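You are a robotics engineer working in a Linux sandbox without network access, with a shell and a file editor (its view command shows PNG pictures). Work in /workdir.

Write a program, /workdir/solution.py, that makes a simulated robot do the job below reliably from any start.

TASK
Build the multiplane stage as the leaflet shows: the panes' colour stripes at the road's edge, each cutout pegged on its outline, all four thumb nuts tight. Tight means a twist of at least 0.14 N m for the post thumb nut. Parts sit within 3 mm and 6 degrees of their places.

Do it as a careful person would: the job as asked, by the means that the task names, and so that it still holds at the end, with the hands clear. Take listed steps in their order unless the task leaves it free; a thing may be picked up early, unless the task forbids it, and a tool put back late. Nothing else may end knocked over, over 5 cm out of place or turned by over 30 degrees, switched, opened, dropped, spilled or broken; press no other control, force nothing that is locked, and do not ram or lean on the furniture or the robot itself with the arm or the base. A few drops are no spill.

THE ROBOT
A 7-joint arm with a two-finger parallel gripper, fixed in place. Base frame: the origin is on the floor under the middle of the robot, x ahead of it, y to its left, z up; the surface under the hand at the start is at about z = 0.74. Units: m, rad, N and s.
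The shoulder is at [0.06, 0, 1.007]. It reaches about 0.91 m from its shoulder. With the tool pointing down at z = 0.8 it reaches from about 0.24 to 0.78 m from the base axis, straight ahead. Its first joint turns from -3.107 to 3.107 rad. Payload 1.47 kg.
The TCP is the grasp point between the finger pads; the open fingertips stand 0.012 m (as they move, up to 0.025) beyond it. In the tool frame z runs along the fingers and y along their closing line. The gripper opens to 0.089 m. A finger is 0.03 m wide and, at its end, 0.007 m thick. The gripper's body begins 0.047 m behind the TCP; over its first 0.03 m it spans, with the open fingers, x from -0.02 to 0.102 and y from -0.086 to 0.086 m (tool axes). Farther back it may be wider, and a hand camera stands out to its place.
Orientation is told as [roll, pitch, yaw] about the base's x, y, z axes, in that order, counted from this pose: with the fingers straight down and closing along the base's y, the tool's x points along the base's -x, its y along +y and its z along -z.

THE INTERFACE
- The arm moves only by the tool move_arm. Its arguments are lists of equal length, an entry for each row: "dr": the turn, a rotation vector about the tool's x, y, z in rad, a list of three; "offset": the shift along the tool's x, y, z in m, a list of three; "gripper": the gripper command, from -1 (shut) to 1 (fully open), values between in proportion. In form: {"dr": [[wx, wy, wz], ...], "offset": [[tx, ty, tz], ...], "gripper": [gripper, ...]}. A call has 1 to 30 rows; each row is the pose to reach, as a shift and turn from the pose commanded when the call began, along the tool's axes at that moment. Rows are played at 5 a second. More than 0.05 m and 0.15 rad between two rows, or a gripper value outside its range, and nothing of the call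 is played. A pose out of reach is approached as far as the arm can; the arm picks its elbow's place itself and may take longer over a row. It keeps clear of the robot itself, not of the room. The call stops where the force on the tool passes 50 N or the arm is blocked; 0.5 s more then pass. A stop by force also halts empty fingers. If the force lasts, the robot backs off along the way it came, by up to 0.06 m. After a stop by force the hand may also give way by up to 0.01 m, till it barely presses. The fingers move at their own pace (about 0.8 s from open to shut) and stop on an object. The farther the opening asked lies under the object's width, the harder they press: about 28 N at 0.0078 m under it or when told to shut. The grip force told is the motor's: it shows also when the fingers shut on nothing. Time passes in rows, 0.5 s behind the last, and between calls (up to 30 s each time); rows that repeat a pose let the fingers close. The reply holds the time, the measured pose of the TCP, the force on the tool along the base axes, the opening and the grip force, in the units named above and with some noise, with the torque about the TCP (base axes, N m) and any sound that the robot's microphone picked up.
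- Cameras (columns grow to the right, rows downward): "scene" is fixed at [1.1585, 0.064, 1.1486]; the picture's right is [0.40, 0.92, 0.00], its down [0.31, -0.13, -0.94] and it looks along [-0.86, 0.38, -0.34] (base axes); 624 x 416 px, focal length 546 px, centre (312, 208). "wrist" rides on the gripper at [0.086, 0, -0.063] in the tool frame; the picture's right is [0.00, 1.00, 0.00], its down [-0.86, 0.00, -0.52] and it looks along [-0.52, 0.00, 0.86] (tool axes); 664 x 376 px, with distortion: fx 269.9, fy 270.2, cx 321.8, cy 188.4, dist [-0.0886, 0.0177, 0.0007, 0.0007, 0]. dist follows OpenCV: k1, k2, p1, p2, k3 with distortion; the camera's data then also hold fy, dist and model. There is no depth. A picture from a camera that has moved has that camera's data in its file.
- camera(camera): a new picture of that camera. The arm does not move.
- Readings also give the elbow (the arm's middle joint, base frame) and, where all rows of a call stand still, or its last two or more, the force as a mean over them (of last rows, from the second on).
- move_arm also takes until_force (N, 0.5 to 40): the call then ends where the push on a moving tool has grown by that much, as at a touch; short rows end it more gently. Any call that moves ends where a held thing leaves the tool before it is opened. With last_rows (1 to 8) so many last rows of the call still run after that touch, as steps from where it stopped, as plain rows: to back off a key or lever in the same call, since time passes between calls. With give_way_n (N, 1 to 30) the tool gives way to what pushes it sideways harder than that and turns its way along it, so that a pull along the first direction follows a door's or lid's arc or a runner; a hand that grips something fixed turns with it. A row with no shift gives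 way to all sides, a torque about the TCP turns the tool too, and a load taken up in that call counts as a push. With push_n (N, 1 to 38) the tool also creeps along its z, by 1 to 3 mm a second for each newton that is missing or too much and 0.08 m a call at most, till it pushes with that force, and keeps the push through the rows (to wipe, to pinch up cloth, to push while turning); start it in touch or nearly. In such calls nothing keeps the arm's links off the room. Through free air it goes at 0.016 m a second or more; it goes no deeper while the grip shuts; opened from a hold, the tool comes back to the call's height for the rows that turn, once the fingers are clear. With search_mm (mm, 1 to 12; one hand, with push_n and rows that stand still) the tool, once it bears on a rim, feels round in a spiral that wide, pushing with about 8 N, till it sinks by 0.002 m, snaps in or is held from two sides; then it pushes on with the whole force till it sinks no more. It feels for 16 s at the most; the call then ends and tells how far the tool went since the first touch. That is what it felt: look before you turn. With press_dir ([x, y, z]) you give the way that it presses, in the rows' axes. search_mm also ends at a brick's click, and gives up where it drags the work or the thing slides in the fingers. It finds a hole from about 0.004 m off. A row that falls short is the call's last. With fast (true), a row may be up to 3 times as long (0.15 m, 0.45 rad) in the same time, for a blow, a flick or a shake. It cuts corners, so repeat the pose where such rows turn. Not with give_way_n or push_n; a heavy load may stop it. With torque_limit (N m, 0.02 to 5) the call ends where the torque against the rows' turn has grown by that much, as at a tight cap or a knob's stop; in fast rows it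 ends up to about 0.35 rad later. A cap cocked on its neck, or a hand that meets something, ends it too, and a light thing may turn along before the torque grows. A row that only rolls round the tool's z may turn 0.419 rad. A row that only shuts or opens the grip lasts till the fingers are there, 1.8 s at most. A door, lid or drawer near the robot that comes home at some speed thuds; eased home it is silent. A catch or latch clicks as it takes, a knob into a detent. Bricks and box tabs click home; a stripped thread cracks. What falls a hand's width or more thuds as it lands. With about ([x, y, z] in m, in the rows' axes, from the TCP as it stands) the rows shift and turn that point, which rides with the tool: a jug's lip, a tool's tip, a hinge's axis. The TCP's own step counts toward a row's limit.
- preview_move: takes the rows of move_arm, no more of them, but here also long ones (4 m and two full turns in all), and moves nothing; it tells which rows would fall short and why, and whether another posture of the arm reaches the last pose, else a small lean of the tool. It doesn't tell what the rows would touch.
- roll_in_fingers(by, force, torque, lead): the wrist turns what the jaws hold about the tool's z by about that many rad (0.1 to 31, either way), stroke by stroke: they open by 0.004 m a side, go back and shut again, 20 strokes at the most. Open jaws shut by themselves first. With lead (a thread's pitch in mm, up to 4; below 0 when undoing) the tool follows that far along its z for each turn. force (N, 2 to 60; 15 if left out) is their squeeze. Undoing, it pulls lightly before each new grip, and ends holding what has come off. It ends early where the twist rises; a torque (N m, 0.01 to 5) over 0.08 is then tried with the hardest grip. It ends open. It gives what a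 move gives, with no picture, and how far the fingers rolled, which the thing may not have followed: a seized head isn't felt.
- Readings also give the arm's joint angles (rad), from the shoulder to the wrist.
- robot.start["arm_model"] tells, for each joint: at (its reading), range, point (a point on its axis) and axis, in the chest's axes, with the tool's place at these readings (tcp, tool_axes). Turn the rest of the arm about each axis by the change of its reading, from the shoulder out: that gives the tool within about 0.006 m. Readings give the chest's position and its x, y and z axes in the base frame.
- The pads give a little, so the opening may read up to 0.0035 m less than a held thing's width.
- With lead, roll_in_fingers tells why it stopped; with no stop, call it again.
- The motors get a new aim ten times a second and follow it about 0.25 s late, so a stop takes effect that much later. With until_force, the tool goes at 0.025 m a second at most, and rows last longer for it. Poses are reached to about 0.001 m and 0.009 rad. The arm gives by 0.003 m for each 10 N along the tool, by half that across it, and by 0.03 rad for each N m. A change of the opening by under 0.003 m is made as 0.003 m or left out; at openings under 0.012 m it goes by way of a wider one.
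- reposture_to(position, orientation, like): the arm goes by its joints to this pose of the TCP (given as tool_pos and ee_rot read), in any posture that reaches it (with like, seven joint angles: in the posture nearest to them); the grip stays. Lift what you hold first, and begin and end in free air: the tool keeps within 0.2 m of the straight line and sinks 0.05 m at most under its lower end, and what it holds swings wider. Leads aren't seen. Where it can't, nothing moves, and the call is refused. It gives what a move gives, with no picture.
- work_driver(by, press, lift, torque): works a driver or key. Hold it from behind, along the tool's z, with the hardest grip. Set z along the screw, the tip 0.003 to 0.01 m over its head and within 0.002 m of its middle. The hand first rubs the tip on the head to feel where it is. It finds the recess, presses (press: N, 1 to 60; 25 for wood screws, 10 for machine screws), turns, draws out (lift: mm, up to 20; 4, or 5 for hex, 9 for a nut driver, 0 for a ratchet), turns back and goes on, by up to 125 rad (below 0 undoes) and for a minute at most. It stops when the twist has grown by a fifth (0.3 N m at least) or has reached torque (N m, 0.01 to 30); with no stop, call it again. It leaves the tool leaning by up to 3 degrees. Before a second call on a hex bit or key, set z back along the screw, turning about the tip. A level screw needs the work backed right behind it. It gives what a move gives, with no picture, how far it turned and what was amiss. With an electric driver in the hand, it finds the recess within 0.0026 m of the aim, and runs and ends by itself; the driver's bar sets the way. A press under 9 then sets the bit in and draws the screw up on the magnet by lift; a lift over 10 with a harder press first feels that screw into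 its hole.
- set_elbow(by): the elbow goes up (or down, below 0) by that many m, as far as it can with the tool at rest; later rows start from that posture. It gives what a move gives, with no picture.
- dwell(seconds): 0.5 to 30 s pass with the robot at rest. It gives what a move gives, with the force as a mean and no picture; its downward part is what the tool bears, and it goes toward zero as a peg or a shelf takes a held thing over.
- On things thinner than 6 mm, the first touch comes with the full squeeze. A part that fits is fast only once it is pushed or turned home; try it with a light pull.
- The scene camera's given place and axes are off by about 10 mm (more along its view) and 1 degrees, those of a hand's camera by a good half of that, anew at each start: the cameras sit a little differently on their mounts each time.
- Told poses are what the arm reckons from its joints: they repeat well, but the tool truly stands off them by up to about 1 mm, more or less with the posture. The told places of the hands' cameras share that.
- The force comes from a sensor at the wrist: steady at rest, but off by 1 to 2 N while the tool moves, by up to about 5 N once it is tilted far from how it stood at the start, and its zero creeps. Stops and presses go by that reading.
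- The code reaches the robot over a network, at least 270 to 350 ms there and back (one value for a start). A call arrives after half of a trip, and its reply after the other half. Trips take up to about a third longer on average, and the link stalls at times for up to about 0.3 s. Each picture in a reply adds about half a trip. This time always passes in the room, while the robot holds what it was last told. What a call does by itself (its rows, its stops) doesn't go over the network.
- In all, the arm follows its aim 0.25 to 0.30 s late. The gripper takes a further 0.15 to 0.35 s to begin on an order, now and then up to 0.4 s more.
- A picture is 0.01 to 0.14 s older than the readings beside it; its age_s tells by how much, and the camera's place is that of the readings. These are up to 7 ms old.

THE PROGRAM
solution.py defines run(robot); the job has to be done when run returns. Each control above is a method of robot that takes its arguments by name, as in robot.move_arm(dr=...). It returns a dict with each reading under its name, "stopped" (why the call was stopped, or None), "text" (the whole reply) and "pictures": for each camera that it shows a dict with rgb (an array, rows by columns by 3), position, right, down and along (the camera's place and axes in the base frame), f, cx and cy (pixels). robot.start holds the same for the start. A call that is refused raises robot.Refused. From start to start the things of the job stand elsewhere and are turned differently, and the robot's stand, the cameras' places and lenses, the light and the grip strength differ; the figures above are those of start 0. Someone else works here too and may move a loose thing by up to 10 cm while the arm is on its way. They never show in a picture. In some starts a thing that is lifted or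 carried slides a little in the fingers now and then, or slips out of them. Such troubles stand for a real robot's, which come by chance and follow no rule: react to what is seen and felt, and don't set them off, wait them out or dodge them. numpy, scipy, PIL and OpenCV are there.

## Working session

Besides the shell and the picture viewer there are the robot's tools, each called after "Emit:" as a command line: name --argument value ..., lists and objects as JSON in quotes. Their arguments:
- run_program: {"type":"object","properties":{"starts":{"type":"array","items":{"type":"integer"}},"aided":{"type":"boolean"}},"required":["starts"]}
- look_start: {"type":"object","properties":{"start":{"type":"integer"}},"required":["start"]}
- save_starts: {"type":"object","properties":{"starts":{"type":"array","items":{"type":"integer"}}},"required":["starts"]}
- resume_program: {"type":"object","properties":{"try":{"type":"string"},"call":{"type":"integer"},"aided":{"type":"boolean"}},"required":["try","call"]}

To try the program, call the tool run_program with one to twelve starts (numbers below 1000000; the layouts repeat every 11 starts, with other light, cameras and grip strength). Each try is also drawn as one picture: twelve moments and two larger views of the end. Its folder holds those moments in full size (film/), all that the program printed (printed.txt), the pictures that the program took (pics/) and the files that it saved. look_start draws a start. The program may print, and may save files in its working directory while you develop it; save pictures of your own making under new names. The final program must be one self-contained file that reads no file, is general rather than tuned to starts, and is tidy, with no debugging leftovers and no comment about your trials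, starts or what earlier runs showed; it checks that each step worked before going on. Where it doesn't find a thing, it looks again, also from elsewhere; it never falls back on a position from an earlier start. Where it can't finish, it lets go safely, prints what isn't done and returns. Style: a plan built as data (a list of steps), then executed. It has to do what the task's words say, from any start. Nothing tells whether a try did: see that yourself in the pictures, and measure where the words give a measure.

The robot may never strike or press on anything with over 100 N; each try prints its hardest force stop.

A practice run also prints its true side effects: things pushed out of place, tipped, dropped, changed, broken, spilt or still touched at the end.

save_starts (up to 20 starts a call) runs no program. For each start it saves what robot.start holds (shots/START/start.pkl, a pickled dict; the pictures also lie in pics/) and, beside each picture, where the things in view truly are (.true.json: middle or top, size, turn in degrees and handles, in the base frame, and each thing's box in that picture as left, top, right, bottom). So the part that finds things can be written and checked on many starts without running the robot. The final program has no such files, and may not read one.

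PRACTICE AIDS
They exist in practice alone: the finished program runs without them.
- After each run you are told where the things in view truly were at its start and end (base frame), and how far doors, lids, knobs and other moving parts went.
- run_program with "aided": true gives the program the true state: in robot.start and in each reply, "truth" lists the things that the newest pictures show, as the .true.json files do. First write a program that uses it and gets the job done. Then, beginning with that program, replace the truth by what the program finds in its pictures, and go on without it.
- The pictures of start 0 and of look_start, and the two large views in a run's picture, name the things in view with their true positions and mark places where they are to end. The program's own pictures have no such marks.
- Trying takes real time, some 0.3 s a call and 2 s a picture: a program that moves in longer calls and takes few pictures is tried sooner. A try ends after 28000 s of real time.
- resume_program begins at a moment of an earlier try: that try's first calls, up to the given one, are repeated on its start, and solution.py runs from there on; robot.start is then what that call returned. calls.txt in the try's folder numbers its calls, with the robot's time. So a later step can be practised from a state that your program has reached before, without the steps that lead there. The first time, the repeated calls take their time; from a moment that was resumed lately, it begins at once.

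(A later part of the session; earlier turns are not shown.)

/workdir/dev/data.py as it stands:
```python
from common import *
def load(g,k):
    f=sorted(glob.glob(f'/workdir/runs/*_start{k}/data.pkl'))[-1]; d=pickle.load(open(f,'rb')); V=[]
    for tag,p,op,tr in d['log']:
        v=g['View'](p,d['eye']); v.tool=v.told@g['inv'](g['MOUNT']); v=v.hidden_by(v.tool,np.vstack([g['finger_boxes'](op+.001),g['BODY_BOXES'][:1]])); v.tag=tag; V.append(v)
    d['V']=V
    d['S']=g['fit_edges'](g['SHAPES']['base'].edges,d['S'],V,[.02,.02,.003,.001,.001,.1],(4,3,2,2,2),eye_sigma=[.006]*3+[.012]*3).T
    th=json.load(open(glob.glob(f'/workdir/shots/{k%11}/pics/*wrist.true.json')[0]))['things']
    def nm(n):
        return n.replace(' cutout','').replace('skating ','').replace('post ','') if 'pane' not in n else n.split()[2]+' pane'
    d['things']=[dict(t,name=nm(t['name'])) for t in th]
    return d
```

Emit:
run_program --starts '[66,67,68,69,70,71,72,73,74,75,76]' --aided true

```text
start 66: the program ran to its end; ended at 1803 s after 695 calls; force stops 0; side effects: none; picture: runs/016_start66/film.png
truly, at the start (base frame, m): tall riser middle [0.503, 0.392, 0.764], turned 9.0 degrees; tall riser middle [0.605, 0.37, 0.764], turned 0.0 degrees; pane with blue grips middle [0.555, 0.535, 0.765], turned 0.0 degrees; cloud cutout middle [0.357, 0.393, 0.758], turned 93.0 degrees; sun cutout middle [0.205, 0.323, 0.758], turned 0.0 degrees; medium riser middle [0.419, 0.34, 0.761], turned 175.0 degrees; medium riser middle [0.565, 0.37, 0.761], turned 0.0 degrees; pane with green grips middle [0.049, 0.344, 0.765], turned 170.0 degrees; house cutout middle [0.29, 0.323, 0.758], turned 0.0 degrees; tree cutout middle [0.205, 0.395, 0.758], turned 0.0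 degrees; low riser middle [0.721, 0.486, 0.749], turned -28.0 degrees; low riser middle [0.645, 0.37, 0.758], turned 0.0 degrees; pane with purple grips middle [0.045, 0.535, 0.765], turned 0.0 degrees; skating cat cutout middle [0.375, 0.323, 0.758], turned 0.0 degrees; ramp cutout middle [0.289, 0.396, 0.758], turned 0.0 degrees; post thumb nut middle [0.184, 0.449, 0.755], turned -58.0 degrees
truly, at the end (base frame, m): tall riser middle [0.373, 0.52, 0.774], turned 0.0 degrees; tall riser middle [0.226, 0.52, 0.774], turned 0.0 degrees; pane with blue grips middle [0.299, 0.519, 0.797], turned 0.0 degrees; cloud cutout middle [0.268, 0.551, 0.793], turned 0.0 degrees; sun cutout middle [0.334, 0.552, 0.793], turned -1.0 degrees; medium riser middle [0.225, 0.52, 0.804], turned 180.0 degrees; medium riser middle [0.373, 0.519, 0.804], turned 0.0 degrees; pane with green grips middle [0.299, 0.519, 0.824], turned 0.0 degrees; house cutout middle [0.261, 0.523, 0.82], turned 0.0 degrees; tree cutout middle [0.339, 0.519, 0.82], turned 0.0 degrees; low riser middle [0.226, 0.52, 0.828], turned 0.0 degrees; low riser middle [0.374, 0.519, 0.828], turned 0.0 degrees; pane with purple grips middle [0.3, 0.519, 0.845], turned 0.0 degrees; skating cat cutout middle [0.285, 0.501, 0.841], turned 0.0 degrees; ramp cutout middle [0.33, 0.484, 0.841], turned 0.0 degrees; post thumb nut middle [0.374, 0.567, 0.846], turned 105.0 degrees
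The stage is built and its four nuts are tight.
t 1803 cpu 111 troubles ["the thumb nut isn't where it was"]

start 67: the program ran to its end; ended at 1486 s after 656 calls; force stops 0; side effects: none; picture: runs/016_start67/film.png
truly, at the start (base frame, m): tall riser middle [0.704, 0.038, 0.764], turned -46.0 degrees; tall riser middle [0.78, -0.111, 0.755], turned 173.0 degrees; pane with blue grips middle [0.806, 0.163, 0.765], turned -45.0 degrees; cloud cutout middle [0.581, 0.192, 0.758], turned -45.0 degrees; sun cutout middle [0.388, 0.247, 0.756], turned -34.0 degrees; medium riser middle [0.612, 0.124, 0.761], turned -45.0 degrees; medium riser middle [0.901, 0.011, 0.752], turned -40.0 degrees; pane with green grips middle [0.292, 0.449, 0.765], turned -35.0 degrees; house cutout middle [0.465, 0.214, 0.758], turned 140.0 degrees; tree cutout middle [0.44, 0.307, 0.757], turned 158.0 degrees; low riser middle [0.633, 0.043, 0.758], turned -29.0 degrees; low riser middle [0.753, -0.018, 0.758], turned -45.0 degrees; pane with purple grips middle [0.445, 0.523, 0.765], turned -45.0 degrees; skating cat cutout middle [0.529, 0.14, 0.758], turned -45.0 degrees; ramp cutout middle [0.52, 0.252, 0.758], turned -45.0 degrees; post thumb nut middle [0.439, 0.395, 0.755], turned 22.0 degrees
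truly, at the end (base frame, m): tall riser middle [0.668, 0.28, 0.774], turned -45.0 degrees; tall riser middle [0.563, 0.385, 0.774], turned -45.0 degrees; pane with blue grips middle [0.615, 0.332, 0.797], turned -45.0 degrees; cloud cutout middle [0.581, 0.192, 0.758], turned -45.0 degrees; sun cutout middle [0.702, 0.231, 0.765], turned 135.0 degrees; medium riser middle [0.612, 0.124, 0.761], turned -45.0 degrees; medium riser middle [0.901, 0.011, 0.752], turned -40.0 degrees; pane with green grips middle [0.292, 0.449, 0.765], turned -35.0 degrees; house cutout middle [0.465, 0.214, 0.758], turned 139.0 degrees; tree cutout middle [0.44, 0.307, 0.757], turned 158.0 degrees; low riser middle [0.633, 0.043, 0.758], turned -29.0 degrees; low riser middle [0.753, -0.018, 0.758], turned -45.0 degrees; pane with purple grips middle [0.446, 0.523, 0.765], turned -45.0 degrees; skating cat cutout middle [0.529, 0.14, 0.758], turned -45.0 degrees; ramp cutout middle [0.52, 0.252, 0.758], turned -45.0 degrees; post thumb nut middle [0.439, 0.395, 0.755], turned 22.0 degrees
Stopped, because there's no way to grip the sun. Not done: sun, cloud, medium riser, medium riser, green pane, tree, house, low riser, low riser, purple pane, ramp, cat, thumb nut, thumb nut, thumb nut, thumb nut.
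t 1486 cpu 405 troubles ['the thumb nut was not gripped as meant', "the thumb nut isn't where it was", 'the thumb nut was not gripped as meant', 'the tall riser has something in the way of the fingers', 'the sun was not gripped as meant', "there's no place to set the sun down", 'the sun was not gripped as meant', 'the sun was not gripped as meant', "there's no way to grip the sun", "there's no way to grip the sun", "there's no way to grip the sun", "there's no way to grip the sun", "there's no way to grip the sun", "there's no way to grip the sun"]

start 68: the program ran to its end; ended at 3247 s after 1169 calls; force stops 0; side effects: none; picture: runs/016_start68/film.png
truly, at the start (base frame, m): tall riser middle [0.635, 0.37, 0.764], turned 0.0 degrees; tall riser middle [0.755, 0.37, 0.764], turned 0.0 degrees; pane with blue grips middle [0.744, 0.545, 0.765], turned 173.0 degrees; cloud cutout middle [0.525, 0.396, 0.758], turned 0.0 degrees; sun cutout middle [0.306, 0.27, 0.751], turned 101.0 degrees; medium riser middle [0.595, 0.37, 0.761], turned 0.0 degrees; medium riser middle [0.715, 0.37, 0.761], turned 0.0 degrees; pane with green grips middle [0.195, 0.365, 0.765], turned 0.0 degrees; house cutout middle [0.442, 0.282, 0.754], turned -29.0 degrees; tree cutout middle [0.355, 0.395, 0.758], turned 0.0 degrees; low riser middle [0.675, 0.37, 0.758], turned 0.0 degrees; low riser middle [0.862, 0.346, 0.754], turned -98.0 degrees; pane with purple grips middle [0.121, 0.582, 0.763], turned 76.0 degrees; skating cat cutout middle [0.526, 0.323, 0.758], turned 0.0 degrees; ramp cutout middle [0.439, 0.396, 0.758], turned 0.0 degrees; post thumb nut middle [0.296, 0.481, 0.755], turned -111.0 degrees
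truly, at the end (base frame, m): tall riser middle [0.532, 0.541, 0.774], turned 7.0 degrees; tall riser middle [0.385, 0.522, 0.774], turned 7.0 degrees; pane with blue grips middle [0.459, 0.531, 0.797], turned 7.0 degrees; cloud cutout middle [0.426, 0.558, 0.793], turned 7.0 degrees; sun cutout middle [0.491, 0.568, 0.793], turned 7.0 degrees; medium riser middle [0.533, 0.54, 0.804], turned 7.0 degrees; medium riser middle [0.386, 0.523, 0.804], turned 8.0 degrees; pane with green grips middle [0.46, 0.531, 0.824], turned 7.0 degrees; house cutout middle [0.422, 0.53, 0.82], turned 7.0 degrees; tree cutout middle [0.5, 0.536, 0.82], turned 7.0 degrees; low riser middle [0.532, 0.54, 0.828], turned 7.0 degrees; low riser middle [0.385, 0.522, 0.828], turned 7.0 degrees; pane with purple grips middle [0.46, 0.531, 0.845], turned 7.0 degrees; skating cat cutout middle [0.447, 0.511, 0.841], turned 7.0 degrees; ramp cutout middle [0.495, 0.5, 0.841], turned 7.0 degrees; post thumb nut middle [0.508, 0.564, 0.846], turned -163.0 degrees
Stopped, because the thumb nut has left its post. Not done: thumb nut, thumb nut, thumb nut.
t 3246 cpu 859 troubles ['the thumb nut has left its post', 'the thumb nut has left its post', 'the thumb nut has left its post', 'the thumb nut has left its post', 'the thumb nut has left its post', "the thumb nut doesn't get tight", 'the thumb nut has left its post', 'the thumb nut has left its post', "there's no way to grip the thumb nut", 'the thumb nut has left its post']

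start 69: the program ran to its end; ended at 3250 s after 1369 calls; force stops 0; side effects: none; picture: runs/016_start69/film.png
truly, at the start (base frame, m): tall riser middle [0.535, 0.42, 0.764], turned 0.0 degrees; tall riser middle [0.655, 0.42, 0.764], turned 0.0 degrees; pane with blue grips middle [0.605, 0.585, 0.765], turned 0.0 degrees; cloud cutout middle [0.437, 0.47, 0.756], turned 139.0 degrees; sun cutout middle [0.239, 0.325, 0.748], turned 6.0 degrees; medium riser middle [0.495, 0.42, 0.761], turned 0.0 degrees; medium riser middle [0.615, 0.42, 0.761], turned 0.0 degrees; pane with green grips middle [0.095, 0.415, 0.765], turned 0.0 degrees; house cutout middle [0.308, 0.366, 0.756], turned 19.0 degrees; tree cutout middle [0.255, 0.445, 0.758], turned 0.0 degrees; low riser middle [0.575, 0.42, 0.758], turned 0.0 degrees; low riser middle [0.755, 0.439, 0.755], turned -88.0 degrees; pane with purple grips middle [0.095, 0.585, 0.765], turned 0.0 degrees; skating cat cutout middle [0.426, 0.373, 0.758], turned 0.0 degrees; ramp cutout middle [0.339, 0.446, 0.758], turned 0.0 degrees; post thumb nut middle [0.233, 0.532, 0.755], turned 0.0 degrees
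truly, at the end (base frame, m): tall riser middle [0.425, 0.571, 0.774], turned 0.0 degrees; tall riser middle [0.277, 0.57, 0.774], turned 0.0 degrees; pane with blue grips middle [0.351, 0.569, 0.797], turned 0.0 degrees; cloud cutout middle [0.321, 0.6, 0.793], turned 0.0 degrees; medium riser middle [0.277, 0.57, 0.804], turned 0.0 degrees; medium riser middle [0.424, 0.571, 0.804], turned 0.0 degrees; pane with green grips middle [0.35, 0.569, 0.824], turned 0.0 degrees; house cutout middle [0.312, 0.573, 0.82], turned 0.0 degrees; low riser middle [0.425, 0.57, 0.828], turned 0.0 degrees; low riser middle [0.276, 0.569, 0.828], turned 1.0 degrees; pane with purple grips middle [0.351, 0.569, 0.845], turned 0.0 degrees; skating cat cutout middle [0.336, 0.551, 0.841], turned 0.0 degrees; ramp cutout middle [0.382, 0.534, 0.841], turned 0.0 degrees; post thumb nut middle [0.276, 0.522, 0.846], turned -125.0 degrees; post thumb nut middle [0.276, 0.618, 0.846], turned -42.0 degrees; post thumb nut middle [0.424, 0.618, 0.846], turned 78.0 degrees
Stopped, because there's no way to grip the thumb nut. Not done: thumb nut.
t 3250 cpu 660 troubles ['the thumb nut slipped out of the fingers', 'the thumb nut slipped out of the fingers', 'the blue pane slipped out of the fingers', 'the medium riser slipped out of the fingers', "the thumb nut isn't where it was set down", 'the thumb nut slipped out of the fingers', 'the thumb nut slipped out of the fingers', "there's no way to grip the thumb nut", "there's no way to grip the thumb nut", "there's no way to grip the thumb nut", "there's no way to grip the thumb nut", "there's no way to grip the thumb nut", "there's no way to grip the thumb nut", "there's no way to grip the thumb nut", "there's no way to grip the thumb nut",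 "there's no way to grip the thumb nut"]

start 70: the program ran to its end; ended at 2312 s after 932 calls; force stops 0; side effects: none; picture: runs/016_start70/film.png
truly, at the start (base frame, m): tall riser middle [0.488, -0.452, 0.755], turned 119.0 degrees; tall riser middle [0.52, -0.305, 0.764], turned -90.0 degrees; pane with blue grips middle [0.685, -0.255, 0.765], turned -90.0 degrees; cloud cutout middle [0.569, -0.051, 0.755], turned -28.0 degrees; sun cutout middle [0.465, 0.066, 0.756], turned -21.0 degrees; medium riser middle [0.459, -0.141, 0.761], turned 72.0 degrees; medium riser middle [0.52, -0.265, 0.761], turned -90.0 degrees; pane with green grips middle [0.515, 0.255, 0.765], turned -90.0 degrees; house cutout middle [0.473, 0.01, 0.758], turned -90.0 degrees; tree cutout middle [0.545, 0.095, 0.758], turned -90.0 degrees; low riser middle [0.52, -0.225, 0.758], turned -90.0 degrees; low riser middle [0.461, -0.35, 0.758], turned 85.0 degrees; pane with purple grips middle [0.685, 0.255, 0.765], turned -90.0 degrees; skating cat cutout middle [0.473, -0.076, 0.758], turned -90.0 degrees; ramp cutout middle [0.546, 0.011, 0.758], turned -90.0 degrees; post thumb nut middle [0.632, 0.117, 0.755], turned -90.0 degrees
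truly, at the end (base frame, m): tall riser middle [0.67, -0.074, 0.774], turned 90.0 degrees; tall riser middle [0.67, 0.075, 0.774], turned -90.0 degrees; pane with blue grips middle [0.669, 0.001, 0.797], turned -90.0 degrees; cloud cutout middle [0.701, 0.03, 0.793], turned -90.0 degrees; sun cutout middle [0.702, -0.035, 0.793], turned -91.0 degrees; medium riser middle [0.669, -0.073, 0.804], turned 90.0 degrees; medium riser middle [0.669, 0.075, 0.804], turned -90.0 degrees; pane with green grips middle [0.668, 0.0, 0.824], turned -90.0 degrees; house cutout middle [0.673, 0.039, 0.82], turned -90.0 degrees; tree cutout middle [0.668, -0.039, 0.82], turned -90.0 degrees; low riser middle [0.669, -0.074, 0.828], turned -90.0 degrees; low riser middle [0.669, 0.073, 0.828], turned 90.0 degrees; pane with purple grips middle [0.669, 0.0, 0.845], turned -90.0 degrees; skating cat cutout middle [0.651, 0.016, 0.841], turned -90.0 degrees; ramp cutout middle [0.634, -0.03, 0.841], turned -90.0 degrees; post thumb nut middle [0.621, -0.074, 0.846], turned 114.0 degrees
The stage is built and its four nuts are tight.
t 2312 cpu 245 troubles ["there's no place to set the cloud down", 'the tall riser slipped out of the fingers', 'the cloud would not go into its seat', 'the low riser would not go into its seat', 'the thumb nut has left its post']

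start 71: the program ran to its end; ended at 2058 s after 690 calls; force stops 0; side effects: plane riserb is still touched; picture: runs/016_start71/film.png
truly, at the start (base frame, m): tall riser middle [0.535, 0.37, 0.764], turned 0.0 degrees; tall riser middle [0.655, 0.37, 0.764], turned 0.0 degrees; pane with blue grips middle [0.605, 0.535, 0.765], turned 0.0 degrees; cloud cutout middle [0.434, 0.418, 0.757], turned -102.0 degrees; sun cutout middle [0.252, 0.295, 0.756], turned 170.0 degrees; medium riser middle [0.495, 0.37, 0.761], turned 0.0 degrees; medium riser middle [0.62, 0.394, 0.761], turned 3.0 degrees; pane with green grips middle [-0.002, 0.345, 0.762], turned -166.0 degrees; house cutout middle [0.34, 0.323, 0.758], turned 0.0 degrees; tree cutout middle [0.226, 0.362, 0.755], turned -167.0 degrees; low riser middle [0.575, 0.37, 0.758], turned 0.0 degrees; low riser middle [0.803, 0.395, 0.749], turned -151.0 degrees; pane with purple grips middle [0.095, 0.535, 0.765], turned 0.0 degrees; skating cat cutout middle [0.426, 0.323, 0.758], turned 0.0 degrees; ramp cutout middle [0.339, 0.396, 0.758], turned 0.0 degrees; post thumb nut middle [0.239, 0.493, 0.755], turned 160.0 degrees
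truly, at the end (base frame, m): tall riser middle [0.424, 0.52, 0.774], turned 0.0 degrees; tall riser middle [0.276, 0.52, 0.774], turned 0.0 degrees; pane with blue grips middle [0.351, 0.521, 0.797], turned 0.0 degrees; medium riser middle [0.425, 0.52, 0.804], turned 0.0 degrees; medium riser middle [0.276, 0.52, 0.804], turned 0.0 degrees; pane with green grips middle [0.35, 0.521, 0.824], turned 0.0 degrees; house cutout middle [0.312, 0.525, 0.82], turned 0.0 degrees; tree cutout middle [0.391, 0.521, 0.82], turned 0.0 degrees; low riser middle [0.424, 0.521, 0.828], turned 0.0 degrees; low riser middle [0.735, 0.332, 0.787], turned -148.0 degrees; pane with purple grips middle [0.095, 0.535, 0.765], turned 0.0 degrees; skating cat cutout middle [0.426, 0.323, 0.758], turned 0.0 degrees; ramp cutout middle [0.339, 0.396, 0.758], turned 0.0 degrees; post thumb nut middle [0.285, 0.356, 0.755], turned 55.0 degrees; post thumb nut middle [0.167, 0.439, 0.755], turned -45.0 degrees; post thumb nut middle [0.21, 0.429, 0.755], turned 97.0 degrees
Stopped, because there's no place to set the low riser down. Not done: low riser, purple pane, ramp, cat, thumb nut, thumb nut, thumb nut, thumb nut.
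The hand could not be taken clear: the arm fell short.
t 2058 cpu 899 troubles ['the arm fell short', 'the arm fell short', "the low riser isn't where it was", "there's no place to set the low riser down", "there's no place to set the low riser down", "there's no place to set the low riser down", "there's no place to set the low riser down", "there's no place to set the low riser down", "there's no place to set the low riser down", "there's no place to set the low riser down", "there's no place to set the low riser down", "there's no place to set the low riser down", "there's no place to set the low riser down"]

start 72: the program ran to its end; ended at 1875 s after 709 calls; force stops 0; side effects: none; picture: runs/016_start72/film.png
truly, at the start (base frame, m): tall riser middle [0.51, 0.507, 0.764], turned -172.0 degrees; tall riser middle [0.655, 0.37, 0.764], turned 0.0 degrees; pane with blue grips middle [0.703, 0.538, 0.762], turned 179.0 degrees; cloud cutout middle [0.425, 0.396, 0.758], turned 0.0 degrees; sun cutout middle [0.19, 0.29, 0.756], turned -30.0 degrees; medium riser middle [0.495, 0.37, 0.761], turned 0.0 degrees; medium riser middle [0.615, 0.37, 0.761], turned 0.0 degrees; pane with green grips middle [0.021, 0.394, 0.765], turned 175.0 degrees; house cutout middle [0.322, 0.271, 0.75], turned 99.0 degrees; tree cutout middle [0.21, 0.371, 0.755], turned -91.0 degrees; low riser middle [0.575, 0.37, 0.758], turned 0.0 degrees; low riser middle [0.733, 0.372, 0.756], turned -138.0 degrees; pane with purple grips middle [0.095, 0.535, 0.765], turned 0.0 degrees; skating cat cutout middle [0.426, 0.323, 0.758], turned 0.0 degrees; ramp cutout middle [0.317, 0.381, 0.757], turned -43.0 degrees; post thumb nut middle [0.221,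 0.424, 0.755], turned -14.0 degrees
truly, at the end (base frame, m): tall riser middle [0.425, 0.52, 0.774], turned -180.0 degrees; tall riser middle [0.276, 0.519, 0.774], turned 0.0 degrees; pane with blue grips middle [0.35, 0.52, 0.797], turned 0.0 degrees; cloud cutout middle [0.32, 0.551, 0.793], turned 0.0 degrees; sun cutout middle [0.385, 0.553, 0.793], turned 180.0 degrees; medium riser middle [0.424, 0.52, 0.804], turned 0.0 degrees; medium riser middle [0.276, 0.519, 0.804], turned 0.0 degrees; pane with green grips middle [0.351, 0.519, 0.824], turned 0.0 degrees; house cutout middle [0.313, 0.524, 0.82], turned -1.0 degrees; tree cutout middle [0.391, 0.52, 0.82], turned 0.0 degrees; low riser middle [0.424, 0.519, 0.828], turned 0.0 degrees; low riser middle [0.277, 0.52, 0.828], turned 0.0 degrees; pane with purple grips middle [0.351, 0.52, 0.845], turned 0.0 degrees; skating cat cutout middle [0.336, 0.502, 0.841], turned 0.0 degrees; ramp cutout middle [0.381, 0.485, 0.841], turned 3.0 degrees; post thumb nut middle [0.424, 0.472, 0.846], turned 91.0 degrees
The stage is built and its four nuts are tight.
t 1875 cpu 158 troubles None

start 73: the program ran to its end; ended at 1992 s after 744 calls; force stops 0; side effects: none; picture: runs/016_start73/film.png
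truly, at the start (base frame, m): tall riser middle [0.485, 0.42, 0.764], turned 0.0 degrees; tall riser middle [0.751, 0.41, 0.755], turned 19.0 degrees; pane with blue grips middle [0.555, 0.585, 0.765], turned 0.0 degrees; cloud cutout middle [0.375, 0.446, 0.758], turned 0.0 degrees; sun cutout middle [0.18, 0.326, 0.751], turned 21.0 degrees; medium riser middle [0.445, 0.42, 0.761], turned 0.0 degrees; medium riser middle [0.565, 0.42, 0.761], turned 0.0 degrees; pane with green grips middle [0.025, 0.415, 0.765], turned -174.0 degrees; house cutout middle [0.276, 0.314, 0.747], turned -136.0 degrees; tree cutout middle [0.182, 0.422, 0.755], turned 120.0 degrees; low riser middle [0.525, 0.42, 0.758], turned 0.0 degrees; low riser middle [0.645, 0.42, 0.758], turned 0.0 degrees; pane with purple grips middle [0.045, 0.585, 0.765], turned 0.0 degrees; skating cat cutout middle [0.376, 0.373, 0.758], turned 0.0 degrees; ramp cutout middle [0.289, 0.446, 0.758], turned 0.0 degrees; post thumb nut middle [0.183, 0.532, 0.755], turned 0.0 degrees
truly, at the end (base frame, m): tall riser middle [0.375, 0.569, 0.774], turned -1.0 degrees; tall riser middle [0.227, 0.57, 0.774], turned 179.0 degrees; pane with blue grips middle [0.301, 0.57, 0.797], turned -1.0 degrees; cloud cutout middle [0.272, 0.601, 0.793], turned -1.0 degrees; sun cutout middle [0.337, 0.602, 0.793], turned 1.0 degrees; medium riser middle [0.375, 0.569, 0.804], turned 0.0 degrees; medium riser middle [0.226, 0.571, 0.804], turned -1.0 degrees; pane with green grips middle [0.3, 0.569, 0.824], turned -1.0 degrees; house cutout middle [0.262, 0.574, 0.82], turned -1.0 degrees; tree cutout middle [0.34, 0.568, 0.82], turned -1.0 degrees; low riser middle [0.374, 0.569, 0.828], turned -1.0 degrees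; low riser middle [0.227, 0.57, 0.827], turned 0.0 degrees; pane with purple grips middle [0.301, 0.57, 0.845], turned 0.0 degrees; skating cat cutout middle [0.286, 0.552, 0.841], turned -1.0 degrees; ramp cutout middle [0.333, 0.535, 0.841], turned -1.0 degrees; post thumb nut middle [0.226, 0.522, 0.846], turned -46.0 degrees
The stage is built and its four nuts are tight.
t 1992 cpu 217 troubles ['the arm fell short', "the ramp can't be seated as it is held", 'the ramp has something in the way of the fingers']

start 74: the program ran to its end; ended at 2740 s after 1034 calls; force stops 0; side effects: none; picture: runs/016_start74/film.png
truly, at the start (base frame, m): tall riser middle [0.32, -0.485, 0.764], turned -90.0 degrees; tall riser middle [0.332, -0.755, 0.755], turned 77.0 degrees; pane with blue grips middle [0.485, -0.555, 0.765], turned -90.0 degrees; cloud cutout middle [0.347, -0.375, 0.758], turned -90.0 degrees; sun cutout middle [0.269, -0.23, 0.757], turned -105.0 degrees; medium riser middle [0.32, -0.445, 0.761], turned -90.0 degrees; medium riser middle [0.286, -0.581, 0.761], turned -70.0 degrees; pane with green grips middle [0.315, -0.045, 0.765], turned -90.0 degrees; house cutout middle [0.273, -0.29, 0.758], turned -90.0 degrees; tree cutout middle [0.368, -0.22, 0.757], turned -101.0 degrees; low riser middle [0.32, -0.525, 0.758], turned -90.0 degrees; low riser middle [0.32, -0.645, 0.758], turned -90.0 degrees; pane with purple grips middle [0.485, 0.036, 0.764], turned 92.0 degrees; skating cat cutout middle [0.273, -0.376, 0.758], turned -90.0 degrees; ramp cutout middle [0.346, -0.289, 0.758], turned -90.0 degrees; post thumb nut middle [0.432, -0.183, 0.755], turned -90.0 degrees
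truly, at the end (base frame, m): tall riser middle [0.47, -0.374, 0.774], turned -90.0 degrees; tall riser middle [0.332, -0.755, 0.755], turned 77.0 degrees; pane with blue grips middle [0.485, -0.555, 0.765], turned -90.0 degrees; cloud cutout middle [0.347, -0.375, 0.758], turned -90.0 degrees; sun cutout middle [0.269, -0.23, 0.757], turned -105.0 degrees; medium riser middle [0.32, -0.445, 0.761], turned -90.0 degrees; medium riser middle [0.286, -0.581, 0.761], turned -70.0 degrees; pane with green grips middle [0.315, -0.045, 0.765], turned -90.0 degrees; house cutout middle [0.273, -0.29, 0.758], turned -90.0 degrees; tree cutout middle [0.368, -0.22, 0.757], turned -101.0 degrees; low riser middle [0.32, -0.525, 0.758], turned -90.0 degrees; low riser middle [0.32, -0.645, 0.758], turned -90.0 degrees; pane with purple grips middle [0.485, 0.036, 0.764], turned 92.0 degrees; skating cat cutout middle [0.273, -0.376, 0.758], turned -90.0 degrees; ramp cutout middle [0.346, -0.289, 0.758], turned -90.0 degrees; post thumb nut middle [0.423, -0.135, 0.755], turned -172.0 degrees
Stopped, because no tall riser was found. Not done: tall riser, blue pane, sun, cloud, medium riser, medium riser, green pane, tree, house, low riser, low riser, purple pane, ramp, cat, thumb nut, thumb nut, thumb nut, thumb nut.
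t 2740 cpu 1051 troubles ["the tall riser isn't where it was", 'no tall riser was found', "there's no way to grip the tall riser", 'no tall riser was found', 'no tall riser was found', 'no tall riser was found', 'no tall riser was found', 'no tall riser was found', 'no tall riser was found', 'no tall riser was found']

start 75: the program ran to its end; ended at 2507 s after 981 calls; force stops 0; side effects: none; picture: runs/016_start75/film.png
truly, at the start (base frame, m): tall riser middle [0.535, 0.42, 0.764], turned 0.0 degrees; tall riser middle [0.735, 0.467, 0.762], turned 70.0 degrees; pane with blue grips middle [0.605, 0.585, 0.765], turned 0.0 degrees; cloud cutout middle [0.408, 0.466, 0.755], turned -1.0 degrees; sun cutout middle [0.248, 0.323, 0.747], turned -13.0 degrees; medium riser middle [0.479, 0.414, 0.761], turned -176.0 degrees; medium riser middle [0.615, 0.42, 0.761], turned 0.0 degrees; pane with green grips middle [0.095, 0.415, 0.765], turned 0.0 degrees; house cutout middle [0.338, 0.326, 0.752], turned -53.0 degrees; tree cutout middle [0.255, 0.445, 0.758], turned 0.0 degrees; low riser middle [0.575, 0.42, 0.758], turned 0.0 degrees; low riser middle [0.802, 0.361, 0.749], turned 119.0 degrees; pane with purple grips middle [0.095, 0.585, 0.765], turned 0.0 degrees; skating cat cutout middle [0.426, 0.373, 0.758], turned 0.0 degrees; ramp cutout middle [0.339, 0.446, 0.758], turned 0.0 degrees; post thumb nut middle [0.238, 0.501, 0.755], turned -96.0 degrees
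truly, at the end (base frame, m): tall riser middle [0.423, 0.571, 0.774], turned 0.0 degrees; tall riser middle [0.276, 0.57, 0.774], turned -180.0 degrees; pane with blue grips middle [0.349, 0.571, 0.797], turned 0.0 degrees; cloud cutout middle [0.319, 0.602, 0.793], turned 0.0 degrees; sun cutout middle [0.384, 0.604, 0.793], turned -179.0 degrees; medium riser middle [0.423, 0.571, 0.804], turned -180.0 degrees; medium riser middle [0.275, 0.571, 0.804], turned 0.0 degrees; pane with green grips middle [0.349, 0.57, 0.824], turned 0.0 degrees; house cutout middle [0.311, 0.574, 0.82], turned 0.0 degrees; tree cutout middle [0.389, 0.57, 0.82], turned 0.0 degrees; low riser middle [0.424, 0.571, 0.828], turned 0.0 degrees; low riser middle [0.276, 0.57, 0.827], turned -180.0 degrees; pane with purple grips middle [0.35, 0.571, 0.845], turned 0.0 degrees; skating cat cutout middle [0.335, 0.552, 0.841], turned 1.0 degrees; ramp cutout middle [0.382, 0.536, 0.841], turned 1.0 degrees; post thumb nut middle [0.424, 0.619, 0.846], turned -104.0 degrees
The stage is built and its four nuts are tight.
t 2507 cpu 292 troubles ["the thumb nut isn't where it was", 'the thumb nut has left its post', 'the thumb nut has left its post']

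start 76: the program ran to its end; ended at 2924 s after 1130 calls; force stops 0; side effects: none; picture: runs/016_start76/film.png
truly, at the start (base frame, m): tall riser middle [0.535, 0.37, 0.764], turned 0.0 degrees; tall riser middle [0.655, 0.37, 0.764], turned 0.0 degrees; pane with blue grips middle [0.605, 0.535, 0.765], turned 0.0 degrees; cloud cutout middle [0.425, 0.396, 0.758], turned 0.0 degrees; sun cutout middle [0.255, 0.277, 0.751], turned 62.0 degrees; medium riser middle [0.495, 0.37, 0.761], turned 0.0 degrees; medium riser middle [0.615, 0.37, 0.761], turned 0.0 degrees; pane with green grips middle [0.095, 0.365, 0.765], turned 0.0 degrees; house cutout middle [0.338, 0.294, 0.756], turned -116.0 degrees; tree cutout middle [0.255, 0.395, 0.758], turned 0.0 degrees; low riser middle [0.575, 0.37, 0.758], turned 0.0 degrees; low riser middle [0.741, 0.399, 0.755], turned -154.0 degrees; pane with purple grips middle [0.057, 0.548, 0.763], turned -84.0 degrees; skating cat cutout middle [0.426, 0.323, 0.758], turned 0.0 degrees; ramp cutout middle [0.339, 0.396, 0.758], turned 0.0 degrees; post thumb nut middle [0.233, 0.482, 0.755], turned 0.0 degrees
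truly, at the end (base frame, m): tall riser middle [0.426, 0.522, 0.774], turned 0.0 degrees; tall riser middle [0.278, 0.523, 0.774], turned 0.0 degrees; pane with blue grips middle [0.353, 0.523, 0.797], turned 0.0 degrees; cloud cutout middle [0.323, 0.554, 0.793], turned -1.0 degrees; sun cutout middle [0.388, 0.555, 0.793], turned -1.0 degrees; medium riser middle [0.425, 0.521, 0.804], turned -1.0 degrees; medium riser middle [0.279, 0.523, 0.804], turned 0.0 degrees; pane with green grips middle [0.352, 0.522, 0.824], turned -1.0 degrees; house cutout middle [0.314, 0.527, 0.82], turned 0.0 degrees; tree cutout middle [0.392, 0.522, 0.82], turned 0.0 degrees; low riser middle [0.426, 0.522, 0.828], turned 0.0 degrees; low riser middle [0.278, 0.523, 0.827], turned 180.0 degrees; pane with purple grips middle [0.353, 0.522, 0.845], turned 0.0 degrees; skating cat cutout middle [0.337, 0.504, 0.841], turned 1.0 degrees; ramp cutout middle [0.383, 0.487, 0.841], turned 0.0 degrees; post thumb nut middle [0.278, 0.475, 0.846], turned 164.0 degrees
Stopped, because there's no way to grip the thumb nut. Not done: thumb nut.
t 2924 cpu 645 troubles ["the thumb nut isn't where it was", 'the sun would not go into its seat', "the ramp can't be seated as it is held", 'the thumb nut has left its post', 'the thumb nut has left its post', "there's no way to grip the thumb nut", "there's no way to grip the thumb nut", "there's no way to grip the thumb nut", "there's no way to grip the thumb nut", "there's no way to grip the thumb nut", "there's no way to grip the thumb nut", "there's no way to grip the thumb nut", "there's no way to grip the thumb nut", "there's no way to grip the thumb nut"]
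```

```bash
cd /workdir
for s in 68 76; do echo == $s; grep -E "SCREW|roll |TROUBLE|FINISH|INSERT thumb|TAKE thumb|settled" runs/016_start$s/log.txt | awk '$1>1250' | sed 's/the twist at the wrist rose to the torque asked for/ROSE/; s/it turns too hard, or the strokes slip, at about/SLIP/' | cut -c1-130 | head -42; done
```

```text
== 68
1300 p142 roll [1.1 0.2 -3.4] 0.719 0.0297 10.3 SLIP 0.21 N m
1301 p143 TAKE thumb nut <-198.1 -53.3 2.6 y60.9 t0.0> g0,0/90 f1 l5 d7
1328 p146 INSERT thumb nut(74,48) 1.39
1336 p147 settled 0.374
1342 p148 settled 0.29
1346 p148 SCREW 6.41 4.15 167
1376 p148 roll [-2.6 -1.4 4.9] 0.618 0 4.33 the grip shut on nothing
1376 p148 TROUBLE the thumb nut has left its post
1471 p164 FINISH thumb nut(74,48)
1482 p165 SCREW 4.67 4.67 172
1525 p165 roll [-1.5 -1.3 4.2] 0.856 0 8.38 the grip shut on nothing
1525 p165 TROUBLE the thumb nut has left its post
1617 p181 FINISH thumb nut(74,48)
1626 p182 SCREW 3.1 3.1 172
1674 p182 roll [-0.3 1.2 4.8] 0.937 0 4.9 the grip shut on nothing
1674 p182 TROUBLE the thumb nut has left its post
1765 p198 FINISH thumb nut(74,48)
1774 p199 SCREW 2.5 2.5 172
1807 p199 roll [1.0 -0.5 4.0] 0.919 0 4.78 the grip shut on nothing
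1807 p199 TROUBLE the thumb nut has left its post
1907 p215 FINISH thumb nut(74,48)
1916 p216 SCREW 1.42 1.42 172
1958 p216 roll [2.9 -0.9 4.6] 0.727 0 7.31 the grip shut on nothing
1958 p216 TROUBLE the thumb nut has left its post
2066 p232 TAKE thumb nut <-164.2 81.8 2.4 y-19.4 t0.0> g0,0/135 f1 l0 d10
2154 p239 TAKE thumb nut <142.6 -143.6 2.5 y-18.4 t0.0> g0,0/135 f1 l8 d7
2184 p242 INSERT thumb nut(74,48) 1.33
2196 p243 settled 0.62
2201 p243 SCREW 10.7 10.7 172
2250 p243 roll [-0.7 -1.2 4.7] 0.61 0.0297 13 None
2300 p243 roll [-0.3 -1.4 5.4] 0.278 0.0308 13 None
2353 p243 roll [-1.6 -3.4 2.1] 0.222 0.0297 13 None
2404 p243 roll [-0.2 -2.4 -3.0] 0.346 0.0297 13 None
2456 p243 roll [0.5 -2.7 2.5] 0.128 0.0297 13 None
2506 p243 roll [1.0 -1.4 -3.2] 0.497 0.0317 13 None
2506 p243 TROUBLE the thumb nut doesn't get tight
2614 p259 TAKE thumb nut <-125.7 14.9 2.4 y-35.5 t0.0> g0,0/119 f0 l-10 d10
2707 p266 TAKE thumb nut <108.9 -149.2 2.7 y-31.3 t0.0> g0,0/150 f1 l8 d7
2738 p269 INSERT thumb nut(74,48) 1.51
2750 p270 settled 2.76
2753 p270 SCREW 17.5 17.5 172
2803 p270 roll [-3.2 -0.3 3.3] 0.775 0.0297 13 None
== 76
1297 p152 settled 0.503
1345 p157 settled 1.08
1374 p161 TROUBLE the ramp can't be seated as it is held
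1476 p171 settled 0.616
1483 p172 settled 0.293
1491 p173 settled 0.625
1499 p174 settled 0.697
1509 p175 settled 0.335
1541 p180 settled 0.319
1551 p181 TAKE thumb nut <-144.3 -52.8 2.4 y-2.0 t0.0> g0,0/105 f0 l0 d7 gap7
1572 p184 INSERT thumb nut(-74,-48) 0.00945
1581 p185 settled 0.416
1585 p185 SCREW 5.51 5.51 180
1636 p185 roll [0.5 0.0 -2.0] 0.666 0.0295 13 None
1687 p185 roll [0.1 -0.3 -3.2] 0.659 0.0295 13 None
1738 p185 roll [0.5 -0.1 -4.4] 0.477 0.0295 9.86 SLIP 0.18 N m
1740 p186 TAKE thumb nut <-144.2 12.8 2.7 y10.1 t0.0> g0,0/75 f0 l0 d7
1767 p189 INSERT thumb nut(74,48) 0.022
1779 p190 settled 0.481
1783 p190 SCREW 8.35 8.35 180
1824 p190 roll [1.5 1.7 2.6] 0.641 0 9.08 the grip shut on nothing
1824 p190 TROUBLE the thumb nut has left its post
1918 p206 FINISH thumb nut(74,48)
1928 p207 SCREW 3.93 3.93 180
1980 p207 roll [0.3 -0.5 1.3] 0.46 0.0295 13 None
2043 p207 roll [0.2 -0.9 -1.0] 0.514 0.0301 13 None
2062 p207 roll [-0.0 0.1 -4.0] 0.243 0.0308 1.41 ROSE
2063 p208 TAKE thumb nut <-138.5 68.2 2.0 y1.6 t0.0> g0,0/75 f0 l0 d7
2086 p211 INSERT thumb nut(-74,48) 0.00934
2094 p212 settled 0.43
2099 p212 SCREW 4.28 4.28 180
2160 p212 roll [-0.6 -0.2 1.9] 1.16 0.0295 13 None
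2213 p212 roll [-0.9 -0.7 -3.0] 0.897 0.0295 13 None
2264 p212 roll [-1.2 -0.6 -3.5] 0.965 0.0308 13 None
2289 p212 roll [-1.0 -0.7 -4.5] 0.484 0.0295 1.08 ROSE
2291 p213 TAKE thumb nut <124.7 -77.0 3.2 y-136.4 t0.0> g0,0/14 f0 l0 d5
2308 p216 INSERT thumb nut(74,-48) 0.0121
2316 p217 settled 0.199
2321 p217 SCREW 4.67 4.67 179
2359 p217 roll [-0.9 -0.0 -5.4] 0.687 0 6.11 the grip shut on nothing
2359 p217 TROUBLE the thumb nut has left its post
2455 p233 TROUBLE there's no way to grip the thumb nut
```

```bash
cd /workdir; for s in 66 69 70 72 73 75; do echo == $s; grep -E "SCREW|roll |FINISH" runs/016_start$s/log.txt | sed 's/the twist at the wrist rose to the torque asked for/ROSE/; s/it turns too hard, or the strokes slip, at about/SLIP/; s/the grip shut on nothing/NOTHING/; s/None//; s/ N m//' | cut -d' ' -f3- | awk '/SCREW/{printf "\n"} {printf "%s; ", $0}' | sed -E 's/roll //g; s/ 0\.0[23][0-9]* 13 //g; s/ 0\.0[23][0-9]*//g; s/\] [0-9.]+/]/g'; echo; done; head -c 1500 runs/016_start76/calls.txt; grep -n "roll_in" runs/016_start76/calls.txt | cut -c1-400 | sed -n 3,6p
```

```text
== 66

SCREW 5.55 5.55 180; [-0.1 0.0 -2.6]; [0.1 -0.1 -3.6]; [0.6 -0.3 -5.6] 10.1 SLIP 0.19; 
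SCREW 6.03 6.03 180; [-0.4 0.7 -3.3]; [-0.2 0.7 -3.3]; [-0.3 0.3 -4.2] 9.06 SLIP 0.20; 
SCREW 5.87 5.87 180; [-0.1 0.6 -2.9]; [0.3 0.7 -3.7]; [0.1 0.7 -5.9] 11.4 ROSE; 
SCREW 5.64 1.87 180; [0.1 -0.6 -2.6]; [0.4 -1.3 -3.3]; [-0.0 -0.5 -3.2] 9.49 ROSE; 
== 69

SCREW 6.24 6.24 180; [-0.2 -1.1 -3.7]; [0.2 -0.4 -5.2]; [0.3 -0.6 -6.1] 10.2 SLIP 0.18; 
SCREW 6.17 6.17 175; [-0.2 -0.1 -3.2]; [-0.7 -0.3 -4.2]; [-0.5 0.1 -5.7] 8.54 SLIP 0.18; 
SCREW 4.59 4.59 180; [-0.6 -0.2 -3.1]; [-0.3 -0.2 -6.2]; [-0.4 -0.5 -6.1] 11.6 ROSE; 
== 70

SCREW 5.4 5.4 180; [0.1 0.9 -2.8]; [-0.2 0.3 -5.3]; [-0.2 0.2 -5.9] 10.6 ROSE; 
SCREW 5.63 5.63 180; [0.3 -0.1 -3.5]; [0.1 0.1 -4.1]; [0.3 0.1 -5.1] 9.06 SLIP 0.18; 
SCREW 5.61 5.61 180; [0.7 -0.0 -2.9]; [-0.0 0.8 -4.5]; [0.1 0.8 -6.5] 10.7 ROSE; 
SCREW 6.98 4.95 178; [-1.4 -1.0 -0.4] 0 12.2 NOTHING; FINISH thumb nut(74,-48); 
SCREW 3.15 -0.647 180; [-0.3 -1.0 -0.8]; [-0.4 -0.2 -1.3] 10.2 ROSE; 
== 72

SCREW 4.53 4.53 180; [-0.7 -1.1 -1.1]; [-1.2 -0.8 -3.6]; [-1.6 -1.1 -6.2] 10.1 SLIP 0.18; 
SCREW 5.63 5.63 180; [0.5 -0.7 -3.0]; [0.2 -1.0 -3.7]; [-0.4 -0.5 -6.3] 9.43 ROSE; 
SCREW 5.43 5.43 180; [-0.7 -0.0 -2.5]; [-0.4 0.2 -4.2]; [-0.6 0.1 -5.4] 10.9 ROSE; 
SCREW 5.08 2.1 180; [-0.1 1.2 2.2]; [-0.1 0.0 -4.1]; [-0.8 0.2 -3.5] 12.4 ROSE; 
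== 73

SCREW 5.13 5.13 180; [-0.3 -0.7 -2.4]; [-0.9 -0.8 -3.6]; [-0.3 -0.7 -6.0] 11.4 ROSE; 
SCREW 4.87 4.87 180; [-0.7 0.4 -1.7]; [-0.3 0.5 -4.3]; [-0.7 0.1 -4.8] 8.87 SLIP 0.21; 
SCREW 5.08 5.08 180; [0.1 -0.7 -3.0]; [0.4 -0.3 -3.3]; [-0.0 -1.0 -5.7] 11.7 ROSE; 
SCREW 4.91 1.3 180; [-0.8 -0.9 -2.2]; [-0.4 -0.4 -3.7]; [-0.0 0.1 -2.1] 10.5 ROSE; 
== 75

SCREW 6.44 6.44 180; [-0.7 1.0 1.7] 0 2.97 NOTHING; 
SCREW 5.92 5.92 180; [0.3 -0.1 -2.2]; [-0.5 -0.4 -4.0]; [-0.3 -0.3 -6.2] 10.2 SLIP 0.20; 
SCREW 7.81 7.81 175; [0.6 -0.7 2.5] 0 3.53 NOTHING; FINISH thumb nut(74,48); 
SCREW 5.38 5.38 175; [-0.4 -1.5 -1.0]; [-1.1 -1.2 -3.7]; [-0.2 -1.1 -4.2] 8.43 ROSE; 
SCREW 5.37 5.37 180; [-0.2 0.5 -0.2]; [-0.4 0.2 -4.0]; [-0.1 0.2 -6.3]; [-0.7 0.3 -5.6] 1.61 ROSE; 
SCREW 5.47 2.75 180; [-0.4 -0.2 -2.2]; [-0.5 -0.9 -2.9]; [-0.5 -0.5 -4.6] 9.48 ROSE; 
1 0.2 s camera
2 3.2 s move_arm
3 8.3 s move_arm
4 8.6 s camera
5 13.4 s move_arm
6 13.8 s camera
7 16.7 s move_arm
8 17.0 s camera
9 20.8 s move_arm
10 21.1 s camera
11 24.0 s move_arm
12 25.1 s move_arm
13 26.8 s reposture_to
14 28.1 s move_arm
15 28.4 s camera
16 31.7 s move_arm
17 32.1 s camera
18 34.8 s move_arm
19 35.9 s move_arm
20 36.2 s camera
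21 38.3 s move_arm
22 38.6 s camera
23 41.8 s move_arm
24 42.2 s camera
25 44.6 s move_arm
26 44.9 s camera
27 47.7 s move_arm
28 48.1 s camera
29 50.8 s move_arm
30 52.7 s move_arm
31 53.1 s camera
32 84.1 s move_arm
33 84.4 s camera
34 86.7 s move_arm
35 87.0 s camera
36 89.6 s move_arm
37 93.1 s move_arm
38 93.4 s camera
39 96.0 s move_arm
40 97.1 s move_arm
41 97.4 s camera
42 99.5 s move_arm
43 99.9 s camera
44 103.0 s move_arm
45 104.9 s move_arm
46 106.7 s reposture_to
47 108.0 s move_arm
48 108.4 s camera
49 111.5 s move_arm
50 111.8 s camera
51 114.7 s move_arm
52 115.0 s camera
53 117.8 s move_arm
54 118.1 s camera
55 144.9 s move_arm
56 146.3 s move_arm
57 146.7 s camera
58 149.4 s move_arm
59 153.9 s move_arm
60 154.9 s move_arm
61 155.3 s camera
62 156.8 s move_arm
63 161.2 s move_arm
64 162.3 s move_arm
65 164.4 s reposture_to
66 165.9 s move_arm
67 166.2 s camera
68 170.6 s move_arm
69 173.1 s move_arm
70 174.3 s move_arm
71 174.7 s camera
72 176.4 s move_arm
73 180.7 s move_arm
74 181.1 s camera
75 185.8 s move_arm
76 186.9 s move_arm
77 189.2 s reposture_to
78 190.7 s move_arm
79 191.1 s camera
80 195.5 s move_822:822 1738.9 s roll_in_fingers
848:848 1824.0 s roll_in_fingers
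891:891 1980.7 s roll_in_fingers
893:893 2043.4 s roll_in_fingers
```

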